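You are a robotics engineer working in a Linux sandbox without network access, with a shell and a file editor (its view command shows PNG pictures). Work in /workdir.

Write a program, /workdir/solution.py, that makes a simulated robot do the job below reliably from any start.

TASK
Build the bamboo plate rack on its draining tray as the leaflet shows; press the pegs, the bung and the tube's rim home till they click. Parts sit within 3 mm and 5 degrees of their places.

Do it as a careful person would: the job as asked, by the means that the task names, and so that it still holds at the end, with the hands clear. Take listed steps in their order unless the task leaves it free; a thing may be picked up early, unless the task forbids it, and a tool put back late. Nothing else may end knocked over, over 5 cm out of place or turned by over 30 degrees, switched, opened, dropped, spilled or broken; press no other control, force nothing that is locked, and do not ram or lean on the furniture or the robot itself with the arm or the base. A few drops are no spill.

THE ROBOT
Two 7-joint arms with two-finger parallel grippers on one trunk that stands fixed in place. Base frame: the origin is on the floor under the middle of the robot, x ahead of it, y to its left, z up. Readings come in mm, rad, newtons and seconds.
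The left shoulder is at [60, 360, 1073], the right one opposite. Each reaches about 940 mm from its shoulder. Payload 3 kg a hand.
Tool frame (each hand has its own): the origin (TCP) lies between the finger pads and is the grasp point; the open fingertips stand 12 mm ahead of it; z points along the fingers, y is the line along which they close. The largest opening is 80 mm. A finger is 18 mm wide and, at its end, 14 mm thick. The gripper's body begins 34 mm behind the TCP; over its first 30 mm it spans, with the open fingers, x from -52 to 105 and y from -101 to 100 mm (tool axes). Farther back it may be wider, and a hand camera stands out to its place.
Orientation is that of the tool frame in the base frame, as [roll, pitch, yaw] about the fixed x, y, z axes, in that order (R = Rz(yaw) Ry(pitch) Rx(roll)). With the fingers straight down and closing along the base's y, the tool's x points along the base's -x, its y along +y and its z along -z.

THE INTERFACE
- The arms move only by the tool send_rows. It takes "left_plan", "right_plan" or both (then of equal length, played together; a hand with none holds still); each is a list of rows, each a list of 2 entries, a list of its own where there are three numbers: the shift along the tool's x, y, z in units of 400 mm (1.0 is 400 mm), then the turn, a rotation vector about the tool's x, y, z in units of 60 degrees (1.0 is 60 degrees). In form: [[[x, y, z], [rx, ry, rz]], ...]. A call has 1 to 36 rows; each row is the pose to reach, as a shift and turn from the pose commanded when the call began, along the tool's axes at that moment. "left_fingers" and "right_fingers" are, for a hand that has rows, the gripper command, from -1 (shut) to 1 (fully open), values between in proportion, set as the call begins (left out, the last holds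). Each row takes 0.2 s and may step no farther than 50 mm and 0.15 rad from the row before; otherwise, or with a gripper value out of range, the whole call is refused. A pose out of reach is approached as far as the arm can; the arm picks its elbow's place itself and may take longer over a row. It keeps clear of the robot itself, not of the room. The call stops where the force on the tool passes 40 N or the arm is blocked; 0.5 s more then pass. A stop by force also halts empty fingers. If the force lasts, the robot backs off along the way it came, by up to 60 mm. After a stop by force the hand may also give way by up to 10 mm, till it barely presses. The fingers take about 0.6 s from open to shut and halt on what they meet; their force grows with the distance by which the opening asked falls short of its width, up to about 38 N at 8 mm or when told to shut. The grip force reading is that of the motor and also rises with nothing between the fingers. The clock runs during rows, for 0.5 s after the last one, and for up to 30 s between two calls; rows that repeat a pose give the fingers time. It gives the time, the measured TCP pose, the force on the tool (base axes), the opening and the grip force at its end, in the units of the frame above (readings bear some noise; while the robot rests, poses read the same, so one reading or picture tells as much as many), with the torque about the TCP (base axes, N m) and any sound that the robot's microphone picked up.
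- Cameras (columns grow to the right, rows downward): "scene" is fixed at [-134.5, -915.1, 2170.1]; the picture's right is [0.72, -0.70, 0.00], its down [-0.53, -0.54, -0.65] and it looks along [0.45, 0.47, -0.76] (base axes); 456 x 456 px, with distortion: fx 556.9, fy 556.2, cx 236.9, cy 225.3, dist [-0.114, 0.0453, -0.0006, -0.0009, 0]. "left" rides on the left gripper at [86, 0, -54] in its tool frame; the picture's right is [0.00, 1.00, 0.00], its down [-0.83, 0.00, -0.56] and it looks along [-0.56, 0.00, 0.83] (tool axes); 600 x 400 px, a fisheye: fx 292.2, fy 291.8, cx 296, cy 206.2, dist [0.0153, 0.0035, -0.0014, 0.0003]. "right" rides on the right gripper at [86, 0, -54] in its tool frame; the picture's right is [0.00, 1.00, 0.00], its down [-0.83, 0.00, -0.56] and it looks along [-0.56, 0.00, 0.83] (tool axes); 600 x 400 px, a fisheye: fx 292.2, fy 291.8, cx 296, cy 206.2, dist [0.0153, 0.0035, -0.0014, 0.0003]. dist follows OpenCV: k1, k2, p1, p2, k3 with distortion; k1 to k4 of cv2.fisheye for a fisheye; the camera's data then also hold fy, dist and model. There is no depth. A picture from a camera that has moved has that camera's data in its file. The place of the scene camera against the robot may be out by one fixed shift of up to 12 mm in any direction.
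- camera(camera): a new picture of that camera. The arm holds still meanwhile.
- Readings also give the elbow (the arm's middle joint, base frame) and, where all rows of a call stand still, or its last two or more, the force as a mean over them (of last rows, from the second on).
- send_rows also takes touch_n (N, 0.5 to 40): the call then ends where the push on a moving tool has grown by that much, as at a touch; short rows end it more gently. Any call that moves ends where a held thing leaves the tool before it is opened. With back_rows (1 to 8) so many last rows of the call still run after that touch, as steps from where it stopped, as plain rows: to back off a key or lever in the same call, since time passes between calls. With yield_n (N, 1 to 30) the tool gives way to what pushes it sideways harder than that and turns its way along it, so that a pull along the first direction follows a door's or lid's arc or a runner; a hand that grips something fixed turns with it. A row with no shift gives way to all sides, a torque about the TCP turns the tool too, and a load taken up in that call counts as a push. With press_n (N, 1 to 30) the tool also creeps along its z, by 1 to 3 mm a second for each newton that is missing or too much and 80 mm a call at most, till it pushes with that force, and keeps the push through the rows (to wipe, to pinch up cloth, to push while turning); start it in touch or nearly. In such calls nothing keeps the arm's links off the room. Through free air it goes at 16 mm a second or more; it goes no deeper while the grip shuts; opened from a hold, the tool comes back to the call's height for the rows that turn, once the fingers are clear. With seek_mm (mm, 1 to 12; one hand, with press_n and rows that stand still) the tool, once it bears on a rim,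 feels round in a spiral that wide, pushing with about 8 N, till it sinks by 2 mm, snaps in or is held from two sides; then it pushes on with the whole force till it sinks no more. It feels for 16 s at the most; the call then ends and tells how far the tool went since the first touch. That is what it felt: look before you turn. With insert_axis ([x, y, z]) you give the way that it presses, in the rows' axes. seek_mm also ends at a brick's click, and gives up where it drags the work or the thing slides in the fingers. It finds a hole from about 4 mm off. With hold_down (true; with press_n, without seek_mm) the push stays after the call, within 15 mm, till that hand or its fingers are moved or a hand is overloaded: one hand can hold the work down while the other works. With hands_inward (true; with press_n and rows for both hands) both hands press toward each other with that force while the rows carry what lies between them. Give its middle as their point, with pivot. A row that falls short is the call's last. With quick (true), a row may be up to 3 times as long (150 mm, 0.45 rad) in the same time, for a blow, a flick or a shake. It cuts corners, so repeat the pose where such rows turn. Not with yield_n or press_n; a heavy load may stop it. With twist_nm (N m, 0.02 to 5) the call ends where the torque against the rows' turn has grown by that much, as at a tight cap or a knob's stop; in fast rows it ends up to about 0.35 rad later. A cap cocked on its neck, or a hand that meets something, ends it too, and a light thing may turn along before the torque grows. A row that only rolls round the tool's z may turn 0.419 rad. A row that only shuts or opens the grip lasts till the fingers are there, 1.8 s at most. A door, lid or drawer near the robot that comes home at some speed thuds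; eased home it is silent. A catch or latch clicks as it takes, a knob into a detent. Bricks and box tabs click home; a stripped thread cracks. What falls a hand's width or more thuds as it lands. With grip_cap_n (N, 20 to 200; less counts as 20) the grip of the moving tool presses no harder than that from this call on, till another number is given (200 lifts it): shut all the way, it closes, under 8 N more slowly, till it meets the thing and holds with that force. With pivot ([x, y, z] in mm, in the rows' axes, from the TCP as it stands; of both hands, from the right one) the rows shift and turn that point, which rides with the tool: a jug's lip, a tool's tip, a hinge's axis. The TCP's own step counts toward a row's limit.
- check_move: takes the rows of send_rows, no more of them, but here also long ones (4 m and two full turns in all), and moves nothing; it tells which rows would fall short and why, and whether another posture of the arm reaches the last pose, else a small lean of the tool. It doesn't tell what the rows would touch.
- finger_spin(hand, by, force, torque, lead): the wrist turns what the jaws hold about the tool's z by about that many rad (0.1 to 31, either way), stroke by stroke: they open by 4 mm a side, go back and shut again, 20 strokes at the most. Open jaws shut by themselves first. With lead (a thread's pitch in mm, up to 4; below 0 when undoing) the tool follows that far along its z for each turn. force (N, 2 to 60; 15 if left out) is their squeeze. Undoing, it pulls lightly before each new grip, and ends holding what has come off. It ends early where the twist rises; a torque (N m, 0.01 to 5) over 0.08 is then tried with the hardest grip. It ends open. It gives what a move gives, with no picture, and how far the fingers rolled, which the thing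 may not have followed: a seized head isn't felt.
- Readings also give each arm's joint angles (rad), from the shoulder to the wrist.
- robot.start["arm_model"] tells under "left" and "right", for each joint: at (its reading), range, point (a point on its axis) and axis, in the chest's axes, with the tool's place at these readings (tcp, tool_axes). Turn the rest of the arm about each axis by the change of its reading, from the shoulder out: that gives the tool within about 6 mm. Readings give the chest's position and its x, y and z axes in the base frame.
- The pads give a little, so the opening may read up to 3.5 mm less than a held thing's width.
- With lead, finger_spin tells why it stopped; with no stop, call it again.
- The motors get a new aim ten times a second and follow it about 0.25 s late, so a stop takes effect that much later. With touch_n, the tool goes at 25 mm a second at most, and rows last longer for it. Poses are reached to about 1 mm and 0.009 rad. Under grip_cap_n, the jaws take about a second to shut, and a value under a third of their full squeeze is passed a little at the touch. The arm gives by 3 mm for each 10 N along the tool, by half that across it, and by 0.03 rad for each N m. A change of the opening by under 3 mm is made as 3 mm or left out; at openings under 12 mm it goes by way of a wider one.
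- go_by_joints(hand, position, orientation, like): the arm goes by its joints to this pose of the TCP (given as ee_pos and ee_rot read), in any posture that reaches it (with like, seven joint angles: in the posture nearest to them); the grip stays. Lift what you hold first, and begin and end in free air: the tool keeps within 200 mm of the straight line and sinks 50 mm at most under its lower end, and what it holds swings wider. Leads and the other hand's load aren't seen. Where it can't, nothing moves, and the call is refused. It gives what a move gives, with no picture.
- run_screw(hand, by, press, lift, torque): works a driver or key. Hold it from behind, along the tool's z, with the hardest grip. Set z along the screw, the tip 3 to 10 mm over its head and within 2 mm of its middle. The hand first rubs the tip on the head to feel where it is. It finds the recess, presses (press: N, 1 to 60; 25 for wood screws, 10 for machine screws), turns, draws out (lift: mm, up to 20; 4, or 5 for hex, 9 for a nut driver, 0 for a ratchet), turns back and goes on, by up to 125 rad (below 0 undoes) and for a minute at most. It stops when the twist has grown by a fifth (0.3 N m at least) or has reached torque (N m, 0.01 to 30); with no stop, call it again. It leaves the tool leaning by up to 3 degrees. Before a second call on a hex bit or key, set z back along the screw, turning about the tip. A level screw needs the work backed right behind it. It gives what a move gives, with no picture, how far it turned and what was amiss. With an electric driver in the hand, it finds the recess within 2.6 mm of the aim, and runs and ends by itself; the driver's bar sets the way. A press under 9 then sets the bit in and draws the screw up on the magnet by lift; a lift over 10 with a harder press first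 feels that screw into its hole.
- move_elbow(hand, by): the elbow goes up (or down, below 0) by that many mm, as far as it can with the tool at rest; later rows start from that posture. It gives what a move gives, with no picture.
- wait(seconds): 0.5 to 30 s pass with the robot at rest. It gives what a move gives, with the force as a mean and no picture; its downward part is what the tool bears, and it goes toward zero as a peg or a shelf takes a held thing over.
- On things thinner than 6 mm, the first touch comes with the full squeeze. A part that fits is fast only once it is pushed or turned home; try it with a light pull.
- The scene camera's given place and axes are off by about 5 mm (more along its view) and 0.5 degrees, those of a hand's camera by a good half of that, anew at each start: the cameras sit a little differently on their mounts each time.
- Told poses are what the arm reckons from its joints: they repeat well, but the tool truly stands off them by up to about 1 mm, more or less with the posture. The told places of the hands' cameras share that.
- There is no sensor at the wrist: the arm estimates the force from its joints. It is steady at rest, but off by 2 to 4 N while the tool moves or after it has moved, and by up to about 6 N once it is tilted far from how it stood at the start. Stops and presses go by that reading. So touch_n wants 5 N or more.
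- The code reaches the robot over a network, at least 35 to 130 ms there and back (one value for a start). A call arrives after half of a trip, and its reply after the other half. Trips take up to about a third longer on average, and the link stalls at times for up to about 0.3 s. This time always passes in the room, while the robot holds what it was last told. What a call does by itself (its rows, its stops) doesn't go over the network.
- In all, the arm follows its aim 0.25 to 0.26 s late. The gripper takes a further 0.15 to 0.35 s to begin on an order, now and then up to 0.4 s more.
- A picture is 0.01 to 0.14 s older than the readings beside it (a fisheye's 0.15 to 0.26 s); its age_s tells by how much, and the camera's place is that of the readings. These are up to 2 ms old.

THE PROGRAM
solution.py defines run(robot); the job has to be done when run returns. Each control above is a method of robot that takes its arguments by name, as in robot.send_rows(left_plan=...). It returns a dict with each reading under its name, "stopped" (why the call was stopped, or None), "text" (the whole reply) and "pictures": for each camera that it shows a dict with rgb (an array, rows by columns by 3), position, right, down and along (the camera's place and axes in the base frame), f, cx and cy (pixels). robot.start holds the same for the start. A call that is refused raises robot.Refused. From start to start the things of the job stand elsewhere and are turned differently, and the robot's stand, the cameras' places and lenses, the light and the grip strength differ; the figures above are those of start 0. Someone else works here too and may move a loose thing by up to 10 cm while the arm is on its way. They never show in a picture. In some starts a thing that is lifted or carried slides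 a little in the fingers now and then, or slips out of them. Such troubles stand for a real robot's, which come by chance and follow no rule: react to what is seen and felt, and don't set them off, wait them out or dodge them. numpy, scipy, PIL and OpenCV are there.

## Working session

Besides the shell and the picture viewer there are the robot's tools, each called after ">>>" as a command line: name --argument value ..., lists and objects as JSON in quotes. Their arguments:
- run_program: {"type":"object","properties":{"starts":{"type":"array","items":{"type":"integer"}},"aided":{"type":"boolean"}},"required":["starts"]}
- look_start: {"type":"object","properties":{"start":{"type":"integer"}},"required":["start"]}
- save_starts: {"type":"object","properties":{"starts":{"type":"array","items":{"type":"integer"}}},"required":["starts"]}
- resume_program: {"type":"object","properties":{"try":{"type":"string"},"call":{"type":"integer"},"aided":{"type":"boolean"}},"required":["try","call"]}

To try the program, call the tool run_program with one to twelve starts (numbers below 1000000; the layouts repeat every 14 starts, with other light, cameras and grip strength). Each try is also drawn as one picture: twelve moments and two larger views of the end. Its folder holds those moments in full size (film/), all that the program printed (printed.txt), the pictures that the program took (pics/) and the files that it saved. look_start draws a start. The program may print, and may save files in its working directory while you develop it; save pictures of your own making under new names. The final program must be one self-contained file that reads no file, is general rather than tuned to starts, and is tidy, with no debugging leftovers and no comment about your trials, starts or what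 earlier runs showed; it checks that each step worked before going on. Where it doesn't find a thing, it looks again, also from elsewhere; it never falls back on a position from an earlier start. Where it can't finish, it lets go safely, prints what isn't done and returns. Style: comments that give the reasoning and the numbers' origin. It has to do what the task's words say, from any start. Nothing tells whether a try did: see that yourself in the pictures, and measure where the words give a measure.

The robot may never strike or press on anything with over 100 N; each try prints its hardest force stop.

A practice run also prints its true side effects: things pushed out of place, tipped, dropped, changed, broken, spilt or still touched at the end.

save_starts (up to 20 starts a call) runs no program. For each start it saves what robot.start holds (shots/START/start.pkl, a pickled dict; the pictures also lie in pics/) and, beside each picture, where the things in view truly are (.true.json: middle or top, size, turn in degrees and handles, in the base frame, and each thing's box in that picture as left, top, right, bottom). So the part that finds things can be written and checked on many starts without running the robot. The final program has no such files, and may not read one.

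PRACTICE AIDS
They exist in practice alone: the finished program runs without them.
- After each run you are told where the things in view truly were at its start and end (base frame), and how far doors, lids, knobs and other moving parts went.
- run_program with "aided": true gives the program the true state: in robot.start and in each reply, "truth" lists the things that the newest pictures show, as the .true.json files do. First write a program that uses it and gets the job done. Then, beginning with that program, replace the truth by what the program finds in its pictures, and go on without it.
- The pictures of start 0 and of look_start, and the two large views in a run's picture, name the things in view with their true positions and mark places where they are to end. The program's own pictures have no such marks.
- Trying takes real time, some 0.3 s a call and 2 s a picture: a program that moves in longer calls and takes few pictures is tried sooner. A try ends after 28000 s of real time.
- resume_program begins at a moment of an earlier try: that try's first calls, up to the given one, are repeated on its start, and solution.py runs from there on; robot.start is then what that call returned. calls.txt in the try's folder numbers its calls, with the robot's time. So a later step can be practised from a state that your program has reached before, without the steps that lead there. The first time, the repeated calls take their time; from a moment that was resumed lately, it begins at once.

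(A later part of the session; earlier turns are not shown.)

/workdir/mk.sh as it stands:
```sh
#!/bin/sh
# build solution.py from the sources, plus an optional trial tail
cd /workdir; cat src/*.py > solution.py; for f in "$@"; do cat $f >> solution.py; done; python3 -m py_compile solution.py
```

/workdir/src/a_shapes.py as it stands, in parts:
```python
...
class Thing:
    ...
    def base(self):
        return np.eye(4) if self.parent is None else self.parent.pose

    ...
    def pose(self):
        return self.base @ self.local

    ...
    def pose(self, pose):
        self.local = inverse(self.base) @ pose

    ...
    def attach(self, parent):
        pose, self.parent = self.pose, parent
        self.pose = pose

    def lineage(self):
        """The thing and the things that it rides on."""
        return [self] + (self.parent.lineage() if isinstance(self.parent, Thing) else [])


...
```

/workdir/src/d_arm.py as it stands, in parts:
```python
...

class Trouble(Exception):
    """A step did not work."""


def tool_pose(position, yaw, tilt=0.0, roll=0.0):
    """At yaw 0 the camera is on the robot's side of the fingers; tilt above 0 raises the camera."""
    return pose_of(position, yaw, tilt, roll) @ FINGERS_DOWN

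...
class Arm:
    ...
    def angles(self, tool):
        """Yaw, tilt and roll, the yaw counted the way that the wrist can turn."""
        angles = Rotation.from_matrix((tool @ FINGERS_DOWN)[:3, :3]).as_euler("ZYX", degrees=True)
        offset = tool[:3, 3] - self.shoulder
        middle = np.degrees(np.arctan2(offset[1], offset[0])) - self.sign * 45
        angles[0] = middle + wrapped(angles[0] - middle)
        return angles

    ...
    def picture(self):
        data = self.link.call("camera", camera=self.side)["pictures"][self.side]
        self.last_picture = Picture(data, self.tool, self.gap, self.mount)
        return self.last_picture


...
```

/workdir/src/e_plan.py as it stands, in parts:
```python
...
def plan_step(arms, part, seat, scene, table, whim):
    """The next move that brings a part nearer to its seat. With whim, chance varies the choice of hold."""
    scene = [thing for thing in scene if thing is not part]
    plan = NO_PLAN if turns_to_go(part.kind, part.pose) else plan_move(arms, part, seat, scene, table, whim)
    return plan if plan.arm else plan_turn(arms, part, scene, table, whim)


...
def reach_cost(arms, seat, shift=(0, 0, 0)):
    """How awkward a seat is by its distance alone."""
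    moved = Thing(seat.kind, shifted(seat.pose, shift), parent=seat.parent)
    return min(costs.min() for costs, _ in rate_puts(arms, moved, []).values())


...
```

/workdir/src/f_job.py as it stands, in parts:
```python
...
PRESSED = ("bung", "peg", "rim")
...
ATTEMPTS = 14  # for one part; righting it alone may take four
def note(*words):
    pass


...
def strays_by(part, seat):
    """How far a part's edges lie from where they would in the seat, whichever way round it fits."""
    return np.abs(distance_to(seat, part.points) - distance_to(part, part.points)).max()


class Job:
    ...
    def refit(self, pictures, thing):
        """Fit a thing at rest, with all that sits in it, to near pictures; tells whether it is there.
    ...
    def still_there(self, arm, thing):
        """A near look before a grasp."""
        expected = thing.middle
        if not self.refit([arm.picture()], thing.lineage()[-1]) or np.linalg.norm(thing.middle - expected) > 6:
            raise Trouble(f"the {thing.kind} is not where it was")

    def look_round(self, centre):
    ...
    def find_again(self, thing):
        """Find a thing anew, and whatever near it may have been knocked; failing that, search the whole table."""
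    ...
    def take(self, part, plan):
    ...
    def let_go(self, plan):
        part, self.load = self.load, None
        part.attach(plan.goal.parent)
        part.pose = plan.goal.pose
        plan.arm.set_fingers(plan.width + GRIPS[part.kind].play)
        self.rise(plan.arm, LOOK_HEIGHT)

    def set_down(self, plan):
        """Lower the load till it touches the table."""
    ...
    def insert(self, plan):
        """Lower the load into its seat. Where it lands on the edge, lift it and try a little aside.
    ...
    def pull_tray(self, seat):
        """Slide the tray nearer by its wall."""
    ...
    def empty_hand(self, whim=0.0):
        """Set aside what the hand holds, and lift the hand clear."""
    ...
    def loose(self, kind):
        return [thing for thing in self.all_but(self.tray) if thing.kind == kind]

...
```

```bash
cd /workdir && sed -n 291,548p src/f_job.py; cat tmp/log.py tmp/resume.py tmp/t_survey.py dev.py lg v.py py
```

```text
            raise Trouble("something is in the way of the fingers")
        arm.set_fingers(0)
        note("gripped", arm.gap, miss_of(arm.tool, tool))
        if not width - 3.5 < arm.gap < width + 2:  # the pads give by up to 3.5 mm
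            arm.set_fingers(min(width + 16, FULL_OPENING))
            raise Trouble("the fingers did not close on what they should")

    def take(self, part, plan):
        arm = plan.arm
        if arm.twisted:
            self.park(arm)
        self.travel(arm, raised(part.pose @ plan.pick @ plan.hold, LOOK_HEIGHT), plan.width + GRIPS[part.kind].play)
        self.still_there(arm, part)
        self.grasp(arm, part.pose @ plan.pick @ plan.hold, plan.width)
        part.pose = part.pose @ plan.pick
        part.attach(arm)
        self.load, self.load_gap = part, arm.gap

    def tool_for(self, plan, height, askew=0.0):
        """The tool pose that holds the load this high above where it is to be let go."""
        return raised(release_pose(plan.goal), height) @ pose_of(yaw=askew) @ plan.put @ inverse(self.load.local)

    def height_over(self, plan):
        return (self.load.pose - release_pose(plan.goal) @ plan.put)[2, 3]

    def let_go(self, plan):
        part, self.load = self.load, None
        part.attach(plan.goal.parent)
        part.pose = plan.goal.pose
        plan.arm.set_fingers(plan.width + GRIPS[part.kind].play)
        self.rise(plan.arm, LOOK_HEIGHT)

    def set_down(self, plan):
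        """Lower the load till it touches the table."""
        arm = plan.arm
        self.travel(arm, self.tool_for(plan, 24))
        self.refit_load(arm.picture(), plan.hold)
        self.go(arm, arm.line(arm.aim, self.tool_for(plan, 14), step=5))
        self.feel(arm, arm.line(arm.aim, self.tool_for(plan, 4), step=3)
                  + arm.line(self.tool_for(plan, 4), self.tool_for(plan, -8), step=1.2), touch_n=6)
        note("down", self.load.kind, self.height_over(plan), miss_of(self.load.pose, plan.goal.pose))
        self.let_go(plan)

    def viewpoint(self, plan):
        """A pose beside the seat, where the load hides little of it and stands out against what lies behind."""
        arm, part, seat = plan.arm, self.load, plan.goal
        # The arm ignores turns under half a degree, so a bar arrives turned by more and is then turned true.
        above = self.tool_for(plan, GRIPS[part.kind].entry + 24, askew=1.5 * (part.kind in BARS))
        views = [shifted(above, 30 * (seat.pose @ pose_of(yaw=angle))[:3, 0])
                 for angle in ((90, 270) if part.kind in BARS else range(0, 360, 45))]
        merits = []
        for view, room, reach in zip(views, self.room_on(arm, views), arm.posture(np.array(views))[0]):
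            edges = expected_edges(arm.last_picture.foreseen(view), Thing(part.kind, view @ part.local), self.all_but(part))
            merits.append(np.log(1 + edges["weight"] @ edges["plain"]) + min(room, HEADROOM) / 5 + min(reach, 30) / 10
                          - np.linalg.norm(view[:3, 3] - arm.shoulder) / 300)
        return views[np.argmax(merits)]

    def take_aim(self, plan):
        """Find how the load sits in the fingers, and how its seat lies to it."""
        arm, part, seat = plan.arm, self.load, plan.goal
        self.travel(arm, self.viewpoint(plan))
        picture = arm.picture()
        if not self.refit([picture], self.tray):
            raise Trouble("the tray is not where it was")
        self.refit_load(picture, plan.hold)
        self.sight(picture, seat)
        # The height in the fingers is known better from the grasp than from a picture, unless the part has slid.
        slide = (arm.tool @ inverse(plan.hold) @ pose_of(part.shape.middle))[2, 3] - part.middle[2]
        if abs(slide) < 3:
            part.pose = raised(part.pose, slide)
        entry = GRIPS[part.kind].entry
        self.go(arm, arm.line(arm.aim, self.tool_for(plan, entry + 24), step=12))
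        if part.kind not in BARS:  # these fit more tightly
            self.feel(arm, arm.line(arm.aim, self.tool_for(plan, entry + 8), step=4), settle=2, touch_n=10)
            self.sight(arm.picture(), seat)

    def tap(self, plan, offset):
        """Lower the load till it touches, this far off the seat's middle; returns its height."""
        arm, entry = plan.arm, GRIPS[self.load.kind].entry
        above = shifted(self.tool_for(plan, entry + 3), offset)
        clear = raised(arm.aim, max(above[2, 3] - arm.aim[2, 3], 0))
        if not self.feel(arm, arm.line(arm.aim, clear, 4) + arm.line(clear, above, 4), settle=1, touch_n=12):
            arm.aim = arm.tool  # what the joints' friction has left undone is added to the next rows
            self.feel(arm, arm.line(above, raised(above, -entry - 7), step=1.1), touch_n=7)
        note("tap", self.load.kind, self.height_over(plan), offset[:2], (self.load.pose - release_pose(plan.goal) @ plan.put)[:2, 3])
        return self.height_over(plan)

    def press(self, plan):
        """Press the load home, no harder than it takes: pegs click at 15 N, bung and rim at 24 to 34 N."""
        arm, part, clicks = plan.arm, self.load, self.clicks_before
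        for force in (15, 24, 34):
            # The arm gives by 0.3 mm a newton, and the stop comes a quarter of a second late.
            depth = max(self.height_over(plan), 0) + 0.6 * force + 3
            self.feel(arm, arm.line(arm.aim, raised(arm.aim, -depth), step=1.2), touch_n=force)
            note("pressed", part.kind, force, self.height_over(plan), self.link.clicks - clicks)
            if self.link.clicks > clicks:
                self.clicked.add(part)
                return True
            if part.kind == "peg" and self.height_over(plan) < 1.5:  # in a hole that is not its own
                return True
        return False

    def insert(self, plan):
        """Lower the load into its seat. Where it lands on the edge, lift it and try a little aside.

        Tapping drags nothing along and can't lever the part round in the pads, as feeling along the edge could.
        """
        part, entry = self.load, GRIPS[self.load.kind].entry
        self.clicks_before = self.link.clicks
        for _ in range(3):
            self.take_aim(plan)
            for count in range(8):
                # A sunflower spiral, as close as the fits are wide: 0.35 mm a side for a peg, 0.8 mm for a bar.
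                offset = pose_of(yaw=137.5 * count)[:3, 0] * np.sqrt(count) * (0.8 if part.kind in BARS else 0.55)
                height = self.tap(plan, offset)
                if height > entry + 2.5:  # it has slid down in the fingers since the look
                    part.pose = raised(part.pose, entry - height)
                    break
                if part.kind in PRESSED:
                    if height < entry - 2.8 and self.press(plan):
                        return
                elif height < min(2.7, entry - 1.8):
                    return
            self.rise(plan.arm, entry + 10 - self.height_over(plan), step=6)
        raise Trouble(f"the {part.kind} does not go in")

    def settle_sieve(self, arm, sieve):
        """The sieve can hardly be seen in the socket, so shut fingers press it down and feel how high it lies."""
        depth = apply(arm.tool, hand_points(0))[:, 2].min() - sieve.pose[2, 3] - SIEVE_HEIGHT
        bottom = raised(arm.tool, -depth)
        self.go(arm, arm.line(arm.aim, raised(bottom, 25), step=6), opening=0, settle=3)
        self.feel(arm, arm.line(arm.aim, raised(bottom, -8), step=1.5), touch_n=10)
        height = (arm.tool - bottom)[2, 3]
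        note("poked", height)
        self.rise(arm, LOOK_HEIGHT)
        if abs(height) > 2.5:
            raise Trouble("the sieve does not lie at the bottom of the socket")

    def pull_tray(self, seat):
        """Slide the tray nearer by its wall."""
        cost, arm, hold, shift = plan_pull(self.arms, self.tray, seat, self.scene, self.table)
        note("pull", cost, arm.side if arm else None, shift, hold[:3, 3] if arm else None)
        if cost >= reach_cost(self.arms, seat):
            return
        self.travel(arm, raised(self.tray.pose @ hold, LOOK_HEIGHT), WALL_OPENING)
        self.still_there(arm, self.tray)
        self.grasp(arm, self.tray.pose @ hold, WALL_WIDTH)
        self.feel(arm, arm.line(arm.aim, shifted(arm.aim, shift), step=4), touch_n=15)
        self.tray.pose = shifted(self.tray.pose, (arm.tool - self.tray.pose @ hold)[:3, 3] * [1, 1, 0])
        arm.set_fingers(WALL_OPENING)
        self.rise(arm, LOOK_HEIGHT)
        self.still_there(arm, self.tray)

    def empty_hand(self, whim=0.0):
        """Set aside what the hand holds, and lift the hand clear."""
        if self.load:
            plan = plan_aside(self.arms, self.load, self.all_but(self.load), self.table, whim)
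            if not plan.arm:
                raise Trouble(f"there is no room to put the {self.load.kind} down")
            self.set_down(plan)
        elif self.working:
            self.rise(self.working, LOOK_HEIGHT)

    # -- the leaflet's steps --------------------------------------------------

    def install(self, seat, parts):
        """Bring one of the parts to the seat, and return it. After any trouble: empty the hand, look, start afresh."""
        troubles, upset = [], None  # the thing that was in hand when the last step went wrong
        for _ in range(ATTEMPTS):
            whim = 0.5 * max(len(troubles) - 1, 0)
            try:
                if upset:
                    self.empty_hand(whim)
                    self.find_again(self.tray if "tray" in troubles[-1] else upset.lineage()[-1] if upset.lineage()[-1].kind == "holder" else upset)
                    if upset.kind == seat.kind and strays_by(upset, seat) < 2.5 and (upset in self.clicked or seat.kind not in ("bung", "rim")):
                        upset.attach(seat.parent)
                        return upset
                upset = self.tray
                if reach_cost(self.arms, seat) > 1.5:
                    self.pull_tray(seat)
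                plans = {part: plan_step(self.arms, part, seat, self.scene, self.table, whim) for part in parts}
                upset = part = min(plans, key=lambda part: plans[part].cost)
                plan = plans[part]
                if not plan.arm:
                    raise Trouble(f"no hand can take the {part.kind}")
                note("plan", seat.kind, plan.arm.side, plan.cost, plan.arm.angles(part.pose @ plan.pick @ plan.hold),
                     plan.arm.angles(plan.goal.pose @ plan.put @ plan.hold), plan.hold[:3, 3], plan.goal.middle, plan.goal.pose[2, :3], plan.goal.parent is not None)
                self.take(part, plan)
                parts = [part]
                if plan.goal.parent is None:
                    self.set_down(plan)
                    upset = None
                    continue
                self.insert(plan)
                self.let_go(plan)
                (self.settle_sieve if part.kind == "sieve" else self.check_seated)(plan.arm, part)
                return part
            except Trouble as trouble:
                note("TROUBLE", trouble)
                troubles.append(str(trouble))
        raise Trouble(troubles[-1] if troubles else f"the {seat.kind} can't be brought to its place")

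    def loose(self, kind):
        return [thing for thing in self.all_but(self.tray) if thing.kind == kind]

    def mount(self, kind, base, local):
        return self.install(Thing(kind, base.pose @ local, parent=base), self.loose(kind))

    def fill(self, rail):
        """Press five pegs home. A peg clicks in one hole only and slides through freely in the others.

        The holder keeps them in the order of the holes, but neither it nor the rail shows from which end.
        So a peg that stays silent is moved on, and each click or silence tells more about the order.
        """
        seats = [Thing("peg", rail.pose @ pose_of((x, 0, RAIL_HEIGHT - TENON)), parent=rail) for x in HOLE_XS]
        orders, silent, stray = [seats, seats[::-1]], set(), None
        free = sorted(seats, key=lambda seat: -np.linalg.norm(seat.middle - self.arms[1].shoulder))
        while free:
            pairs = [(seat, peg) for seat in free for peg in ([stray] if stray else self.loose("peg"))
                     if (seat, peg) not in silent]
            pairs = [(seat, peg) for seat, peg in pairs
                     if any(order[self.columns[peg]] is seat for order in orders)] or pairs
            if not pairs:
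                raise Trouble("a peg clicks in none of the free holes")
            seat = pairs[0][0]
            peg = self.install(seat, [peg for other, peg in pairs if other is seat])
            clicked = peg in self.clicked
            note("PEG", self.columns[peg], seats.index(seat), clicked)
            orders = [order for order in orders if (order[self.columns[peg]] is seat) == clicked]
            stray = None if clicked else peg
            if clicked:
                free.remove(seat)
            else:
                silent.add((seat, peg))

    def build(self):
        tray = self.tray
        self.mount("bung", tray, pose_of((*BOSS_AT, BOSS_TOP - BUNG_STEM)))
        for x in FOOT_XS:
            self.mount("foot", tray, pose_of((x, 0, TRAY_FLOOR), 90))
        height = TRAY_FLOOR + FOOT_NOTCH_FLOOR - RAIL_NOTCH
        for rail in [self.mount("rail", tray, pose_of((RAIL_X, y, height))) for y in RAIL_YS]:
            self.fill(rail)
        self.mount("sieve", tray, pose_of((*SOCKET_AT, TRAY_FLOOR)))
        tube = self.mount("tube", tray, pose_of((*SOCKET_AT, TRAY_FLOOR + SIEVE_HEIGHT)))
        along = yaw_of(tray.pose) - yaw_of(tube.pose)
        self.mount("rim", tube, pose_of((0, 0, TUBE_HEIGHT - RIM_SKIRT), along))


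def run(robot):
    job = Job(robot)
    try:
        job.survey()
        job.build()
        job.park(job.working)
        print("DONE")
    except Trouble as trouble:
        print("Not finished:", trouble)


# ---- development logging (not part of the final program) ----
import pickle, traceback
np.set_printoptions(precision=2, suppress=True, linewidth=200, legacy='1.25')
_log = open("log.txt", "w"); _shots = []; _job = []
def _fmt(w):
    if isinstance(w, (tuple, list)): return "(" + " ".join(_fmt(x) for x in w) + ")"
    if isinstance(w, (float, np.floating)): return "%.2f" % w
    if isinstance(w, Thing): return w.kind
    if isinstance(w, Picture): return "pic%d" % w.number
    return str(w)
def _state():
    job = _job[0]
    return [(t.kind, t.pose, job.scene.index(t.parent) if t.parent in job.scene else (t.parent.side if isinstance(t.parent, Arm) else None)) for t in job.scene]
def note(*words):
    print(" ".join(_fmt(w) for w in words), file=_log, flush=True)
    for w in words:
        if isinstance(w, Picture):
            _shots.append(dict(what=words[0], kind=_fmt(words[1]), number=w.number, tool=w.tool, gap=w.gap_, mount=w.mount.local.copy(), sway=w.sway.local.copy(), scene=_state(),
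                               mounts={a.side: a.mount.local.copy() for a in _job[0].arms}, table=_job[0].table, working=getattr(_job[0].working, 'side', None),
                               columns={_job[0].scene.index(t): c for t, c in _job[0].columns.items() if t in _job[0].scene}))
_call, _count = Link.call, [0]
def _logged(self, name, **a):
    try: r = _call(self, name, **a)
    except Exception as e:
        print("   REFUSED", name, e, file=_log, flush=True); raise
    _count[0] += 1
    if name != "camera":
        side = a.get("hand") or ("left" if "left_plan" in a else "right")
        extra = {k: v for k, v in a.items() if "plan" not in k and k not in ("insert_axis", "position", "orientation", "like")}
        keys = ("mean force", "allow a turn", "time", "_ee_", "_ft_", "_finger_gap", "_grasp_force", "_joint", "_elbow", "chest")
        text = " | ".join(l for l in r["text"].splitlines() if not any(k in l.split(":")[0] for k in keys))
        text = text.replace("the force on the tool changed by as much as was asked; the commanded pose now lies on the row's line, as far along as the tool got", "TOUCH")
        text = text.replace("it sank and bears again, or is held from two sides; the commanded pose is now the measured one", "SANK").replace("tool went since the first touch", "went")
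        extra = {k.replace(side + "_", ""): (round(v, 2) if isinstance(v, float) else v) for k, v in extra.items()}
        print("   #%d t%.1f %s %s n%d %s p%s F%s q3=%.2f gap%.1f %s" % (_count[0], r["time"], name[:4], side[0], len(a.get(side + "_plan", [])), extra or "",
              np.round(r[side + "_ee_pos"], 1), np.round(r[side + "_ft_force"], 1), r[side + "_joint angles"][2], r[side + "_finger_gap"], text), file=_log, flush=True)
    return r
Link.call = _logged
_picture = Arm.picture
def _numbered(self):
    p = _picture(self); p.number = _count[0]; p.gap_ = self.gap; return p
Arm.picture = _numbered
_init = Job.__init__
def _keep(self, robot):
    _init(self, robot); _job.append(self)
Job.__init__ = _keep
_run = run
def run(robot):
    try: _run(robot)
    except Exception:
        traceback.print_exc(file=_log); print("CRASH", traceback.format_exc()[-300:])
    finally:
        _log.flush(); pickle.dump(_shots, open("shots.pkl", "wb"))


def restore(robot, folder, number):
    """development only: the job's state as it was at a logged picture"""
    start = pickle.load(open("/workdir/shots/0/start.pkl", "rb"))
    robot.start.setdefault("arm_model", start["arm_model"])
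    job = Job(robot)
    shots = [s for s in pickle.load(open(f"/workdir/runs/{folder}/shots.pkl", "rb")) if s["number"] <= number]
    arms = {arm.side: arm for arm in job.arms}
    last = shots[-1]
    job.scene = [Thing(k, pose) for k, pose, _ in last["scene"]]
    for t, (k, pose, par) in zip(job.scene, last["scene"]):
        if par is not None: t.attach(arms[par] if isinstance(par, str) else job.scene[par])
    job.tray = job.scene[0]
    if "mounts" in last:
        for arm in job.arms: arm.mount.local = last["mounts"][arm.side]
        job.columns = {job.scene[i]: c for i, c in last["columns"].items()}; job.table = last["table"]; job.working = arms.get(last["working"])
    else:
        arm = min(job.arms, key=lambda a: np.linalg.norm(a.tool - last["tool"])); arm.mount.local = last["mount"]; job.working = arm
        job.table = np.float32([[520, -600], [1000, -600], [1000, 600], [520, 600]])[:, None]
    _count[0] = number
    return job
from dev import *
import dev,time
def survey_of(run,verbose=True):
    folder=sorted(glob.glob(f'/workdir/runs/{run}*'))[0]
    pngs=sorted([f for f in glob.glob(folder+'/pics/*.png') if '/000_' not in f],key=lambda f:int(os.path.basename(f).split('_')[0]))[:12]
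    job=Job(FakeLink().robot)
    for a in job.arms: MOUNTS[a.side]=a.mount
    ps=[pic(f) for f in pngs]
    dev.note=(lambda *w: print(*[np.round(x,2) if isinstance(x,list) else x for x in w if not isinstance(x,Picture)])) if verbose else (lambda *w:None)
    t=time.time()
    try: job.take_stock(ps)
    except Trouble as e: print('TROUBLE',e)
    print(run,'%.1fs'%(time.time()-t))
    return job,ps
if __name__=='__main__':
    for r in sys.argv[1:]: survey_of(r)
import glob,os,json,sys
exec(''.join(open(f).read() for f in sorted(glob.glob('/workdir/src/*.py'))))
import geo
from geo import montage
np.set_printoptions(precision=2,suppress=True,linewidth=170)
MOUNTS={'left':Mount(),'right':Mount()}
CAM=np.eye(4); CAM[:3,:3]=Rotation.from_matrix(np.array([[0,1,0],[-.8272,0,-.5619],[-.5619,0,.8272]]).T).as_matrix(); CAM[:3,3]=[86,0,-54]
def pic(png,gap=80):
    d=geo.load(png); side='left' if 'left' in png else 'right'
    p=Picture(d,np.eye(4),gap,MOUNTS[side]); p.tool=p.told@inverse(CAM); p.hand.pose=p.tool; p.name=png; return p
def draw(p,things,others=(),scale=2,crop=None,reach=3,gain=1.0):
    im=cv2.resize(np.clip(p.rgb[:,:,::-1]*gain,0,255).astype(np.uint8),None,fx=scale,fy=scale,interpolation=cv2.INTER_CUBIC); allp=[]
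    for t in things:
        e=find_edges(p,expected_edges(p,t,[o for o in list(things)+list(others) if o is not t]),reach)
        for q,n,o,f,pl in zip(e['pixels'],e['normals'],e['offset'],e['found'],e['plain']):
            c=(0,255,0) if f and abs(o)<0.7 else (0,255,255) if f and abs(o)<1.3 else (0,0,255) if pl else (255,0,255)
            x=(q+.5)*scale-.5; cv2.circle(im,(int(x[0]*16),int(x[1]*16)),int(16*max(1,scale/3)),c,-1,cv2.LINE_AA,4); allp.append(x)
    if crop and allp:
        a=np.array(allp); lo=np.maximum(a.min(0)-crop,0).astype(int); hi=(a.max(0)+crop).astype(int); im=im[lo[1]:hi[1],lo[0]:hi[0]]
    return np.ascontiguousarray(im[::-1,::-1])
def show(t): return '%s %s yaw %.2f lean %.2f'%(t.kind,t.pose[:3,3],yaw_of(t.pose),lean_of(t.pose))
def fitdims(ps,make,x0,others=(),pose=None,prior=2.0,iters=4,reach=3):
    """least squares over free shape numbers; make(x) -> Thing with the same sample layout"""
    x=np.array(x0,float)
    for it in range(iters):
        t=make(x); rows=[];res=[];W=[]
        for p in ps:
            e=find_edges(p,expected_edges(p,t,list(others)),reach if it else reach+2); f=e['found']
            if not f.any(): continue
            eye=apply(inverse(t.pose),p.eye); P0,_=t.shape.edges_from(eye)
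            from scipy.spatial import cKDTree
            J=[]
            for k in range(len(x)):
                y=x.copy(); y[k]+=1e-3; t2=make(y); P1,_=t2.shape.edges_from(apply(inverse(t2.pose),p.eye))
                idx=cKDTree(P1).query(e['points'][f])[1]
                d=(p.project(apply(t2.pose,P1[idx]))-e['pixels'][f])/1e-3
                J.append(np.sum(d*e['normals'][f],1))
            J=np.array(J).T; ok=np.abs(J).max(1)<30
            rows.append(J[ok]); res.append(e['offset'][f][ok]); W.append(e['weight'][f][ok])
        J=np.vstack(rows); r=np.concatenate(res); w=np.concatenate(W); dx=np.zeros(len(x))
        for sc in (2,1,0.7,0.7):
            ww=w/(1+((r-J@dx)/sc)**2)**2
            A=J.T@(J*ww[:,None])+np.eye(len(x))/prior**2
            dx=np.linalg.solve(A,J.T@(ww*r)+(np.array(x0)-x)/prior**2)
        x+=dx
    return x,np.sqrt(np.diag(np.linalg.inv(A)))*0.5
import pickle
def shots(run):
    out=[]
    files=sorted(glob.glob(f'/workdir/runs/{run}*/shots.pkl')); folder=os.path.dirname(files[0])
    cams=[int(l.split()[0]) for l in open(folder+'/calls.txt') if l.strip().endswith('camera')]
    pngs=sorted([f for f in glob.glob(folder+'/pics/*.png') if '/000_' not in f],key=lambda f:int(os.path.basename(f).split('_')[0]))
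    names=dict(zip(cams,pngs))
    for s in pickle.load(open(files[0],'rb')):
        f=names[s['number']]
        m=Mount(); m.local=s['mount']; p=Picture(geo.load(f),s['tool'],s['gap'],m); p.sway.local=s['sway']; p.name=f
        scene=[Thing(k,pose) for k,pose,_ in s['scene']]
        for t,(k,pose,par) in zip(scene,s['scene']):
            t.held=isinstance(par,str)
            if isinstance(par,int): t.attach(scene[par])
        p.scene=scene; p.what=s['what']; p.kind=s['kind']; p.number=s['number']; out.append(p)
    return out
def view(run,numbers,scale=1.5,cols=2,gain=1.3):
    ps={p.number:p for p in shots(run)}; ims=[]
    for n in numbers:
        p=ps[n]; im=draw(p,[t for t in p.scene if t.kind!='leaflet'],scale=scale,gain=gain)
        cv2.putText(im,f'{n} {p.what} {p.kind}',(5,22),0,0.7,(0,0,255),2); ims.append(im)
    montage(ims,cols)
class FakeLink:
    def __init__(s):
        st=pickle.load(open('/workdir/shots/0/start.pkl','rb'))
        class R: start=st
        s.robot=R; s.reply=dict(st)
def fake_arms():
    l=FakeLink(); return [Arm(l,'left'),Arm(l,'right')]
def scene_of(run,index=-1):
    s=pickle.load(open(sorted(glob.glob(f'/workdir/runs/{run}*/shots.pkl'))[0],'rb'))[index]
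    scene=[Thing(k,pose) for k,pose,_ in s['scene']]
    for t,(k,pose,par) in zip(scene,s['scene']):
        if isinstance(par,int): t.attach(scene[par])
    return scene
def note(*w):
    if VERBOSE[0]:
        def f(x):
            if isinstance(x,(tuple,list)): return '('+' '.join(f(y) for y in x)+')'
            return '%.2f'%x if isinstance(x,(float,np.floating)) else str(x)
        print(*[f(x) for x in w])
VERBOSE=[True]
def table_of(run):
    s=pickle.load(open(sorted(glob.glob(f'/workdir/runs/{run}*/shots.pkl'))[0],'rb'))[-1]
    return cv2.boxPoints(cv2.minAreaRect(np.float32(s['table']).reshape(-1,2)))
#!/bin/sh
# compact log of a run
grep -v '^   #.*gap[0-9.]* $' /workdir/runs/$1*/log.txt | sed 's/^[^:]*log.txt://; s/stopped in row/row/; s/ ([a-z]* hand)//; s/  */ /g; s/\[ /[/g' | cut -c1-${2:-210}
from dev import *
a=sys.argv[1:]; ns=[int(x) for x in a[1:]]
view(a[0],ns,scale=1.5 if len(ns)<=4 else 1.0,cols=2 if len(ns)<=4 else 3)
#!/bin/sh
cd /workdir; PYTHONPATH=$PYTHONPATH:/workdir exec python3 "$@"
```

```bash
cd /workdir && python3 - <<'EOF'
import re
p='src/d_arm.py'; s=open(p).read()
s=s.replace('''class Trouble(Exception):
    """A step did not work."""
''','''class Trouble(Exception):
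    """A step did not work. It may name a thing that is to be looked for because of it."""

    def __init__(self, what, thing=None):
        super().__init__(what)
        self.thing = thing
''')
open(p,'w').write(s)
p='src/f_job.py'; s=open(p).read()
s=s.replace('''        expected = thing.middle
        if not self.refit([arm.picture()], thing.lineage()[-1]) or np.linalg.norm(thing.middle - expected) > 6:
            raise Trouble(f"the {thing.kind} is not where it was")
''','''        expected, base = thing.middle, thing.lineage()[-1]
        if not self.refit([arm.picture()], base) or np.linalg.norm(thing.middle - expected) > 6:
            raise Trouble(f"the {base.kind} is not where it was", base)
''')
s=s.replace('''            raise Trouble("the tray is not where it was")
''','''            raise Trouble("the tray is not where it was", self.tray)
''')
s=s.replace('''        arm, part, clicks = plan.arm, self.load, self.clicks_before
''','''        arm, part = plan.arm, self.load
''')
s=s.replace('''self.link.clicks - clicks)
            if self.link.clicks > clicks:
''','''self.link.clicks)
            if self.link.clicks:
''')
s=s.replace("        self.clicks_before = self.link.clicks\n","        self.link.clicks = 0\n")
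old=s[s.index("    def install(self, seat, parts):"):s.index("    def loose(self, kind):")]
new='''    def advance(self, part, plan):
        """One move of a part; tells whether it now sits in its seat."""
        note("plan", part.kind, plan.arm.side, plan.cost, plan.arm.angles(part.pose @ plan.pick @ plan.hold),
             plan.arm.angles(plan.goal.pose @ plan.put @ plan.hold), plan.hold[:3, 3], plan.goal.middle, plan.goal.pose[2, :3], plan.goal.parent is not None)
        self.take(part, plan)
        if plan.goal.parent is None:
            self.set_down(plan)
            return False
        self.insert(plan)
        self.let_go(plan)
        (self.settle_sieve if part.kind == "sieve" else self.check_seated)(plan.arm, part)
        return True

    def install(self, seat, parts):
        """Bring one of the parts to the seat, and return it. After any trouble: empty the hand, look, start afresh."""
        troubles, part, doubtful = [], None, None
        for _ in range(ATTEMPTS):
            whim = 0.5 * max(len(troubles) - 1, 0)
            try:
                if doubtful:
                    self.empty_hand(whim)
                    self.find_again(doubtful)
                    doubtful = None
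                    if part and strays_by(part, seat) < 2.5 and (part in self.clicked or seat.kind not in PRESSED):
                        part.attach(seat.parent)
                        return part
                if reach_cost(self.arms, seat) > 1.5:
                    self.pull_tray(seat)
                plans = {part: plan_step(self.arms, part, seat, self.scene, self.table, whim) for part in parts}
                part = min(plans, key=lambda part: plans[part].cost)
                if not plans[part].arm:
                    raise Trouble(f"no hand can take the {part.kind}")
                parts = [part]
                if self.advance(part, plans[part]):
                    return part
            except Trouble as trouble:
                note("TROUBLE", trouble)
                troubles.append(trouble)
                doubtful = trouble.thing or doubtful or part or self.tray
        raise troubles[-1] if troubles else Trouble(f"the {seat.kind} can't be brought to its place")

'''
s=s.replace(old,new)
open(p,'w').write(s)
EOF
./mk.sh tmp/log.py && ./py tmp/t_survey.py 024_start5 024_start7 2>&1 | tail -30
```

```text
search tray [0.75 0.95]
search tube [0.76 0.18 0.15 0.11 0.22 0.11]
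search holder [0.96 0.02 0.1  0.12 0.23 0.17]
search rail [0.9  0.95 0.28 0.28 0.39 0.41]
search rail [0.9  0.28 0.28 0.39 0.41 0.22]
search foot [0.9  0.99 0.12]
search foot [0.9]
search bung [0.99 0.   0.   0.   0.   0.  ]
search rim [0.93 0.19 0.11]
search sieve [0.87 0.  ]
surveyed all
024_start5 18.9s
search tray [0.92 0.64]
search tube [0.96 0.18 0.15 0.16 0.22 0.14]
search holder [0.82 0.5  0.05 0.09 0.04 0.15]
search rail [0.91 0.91 0.24 0.2  0.31 0.43]
search rail [0.91 0.24 0.2  0.31 0.43 0.06]
search foot [0.91 0.99 0.05 0.   0.  ]
search foot [0.91 0.05 0.   0.  ]
search bung [1. 0. 0. 0.]
search rim [0.88 0.17 0.  ]
search sieve [0.96 0.   0.  ]
surveyed all
024_start7 18.9s
```

>>> run_program --starts '[2]'

```text
start 2: the program ran to its end; ended at 697 s after 368 calls; force stops 0; side effects: none; picture: runs/025_start2/film.png
truly, at the start (base frame, mm): draining tray middle [762.0, -68.0, 751.0], turned -91.0 degrees; rack foot middle [601.0, 42.0, 752.0], turned -105.0 degrees; rack rail middle [754.0, 314.0, 751.0], turned 0.0 degrees; rack foot middle [833.0, 207.0, 752.0], turned 55.0 degrees; rack rail middle [731.0, 464.0, 751.0], turned -19.0 degrees; drain sieve middle [580.0, -150.0, 744.0], turned 30.0 degrees; chopstick tube middle [629.0, -369.0, 792.0], turned -37.0 degrees; rack peg middle [740.0, -285.0, 784.0], turned -91.0 degrees; rack peg middle [784.0, -285.0, 784.0], turned -91.0 degrees; rack peg middle [828.0, -286.0, 784.0], turned -91.0 degrees; rack peg middle [872.0, -287.0, 784.0], turned -91.0 degrees; rack peg middle [916.0, -287.0, 784.0], turned -91.0 degrees; rack peg middle [739.0, -328.0, 784.0], turned -91.0 degrees; rack peg middle [783.0, -329.0, 784.0], turned -91.0 degrees; rack peg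 middle [827.0, -330.0, 784.0], turned -91.0 degrees; rack peg middle [871.0, -331.0, 784.0], turned -91.0 degrees
truly, at the end (base frame, mm): draining tray middle [765.0, -67.0, 751.0], turned -91.0 degrees; rack foot middle [767.0, 67.0, 756.0], turned 179.0 degrees; rack rail middle [728.0, -29.0, 765.0], turned -91.0 degrees; rack foot middle [765.0, -125.0, 756.0], turned -1.0 degrees; rack rail middle [804.0, -30.0, 765.0], turned -91.0 degrees; drain sieve middle [580.0, -150.0, 744.0], turned 30.0 degrees; chopstick tube middle [629.0, -369.0, 792.0], turned -37.0 degrees; rack peg middle [805.0, 42.0, 804.0], turned -16.0 degrees; rack peg middle [805.0, 6.0, 804.0], turned -31.0 degrees; rack peg middle [888.0, -51.0, 753.0], turned 105.0 degrees; rack peg middle [873.0, -286.0, 784.0], turned -91.0 degrees; rack peg middle [917.0, -287.0, 784.0], turned -91.0 degrees; rack peg middle [740.0, -328.0, 784.0], turned -91.0 degrees; rack peg middle [784.0, -329.0, 784.0], turned -91.0 degrees; rack peg middle [828.0, -330.0, 784.0], turned -91.0 degrees; rack peg middle [872.0, -330.0, 784.0], turned -91.0 degrees
Not finished: no hand can take the peg
```

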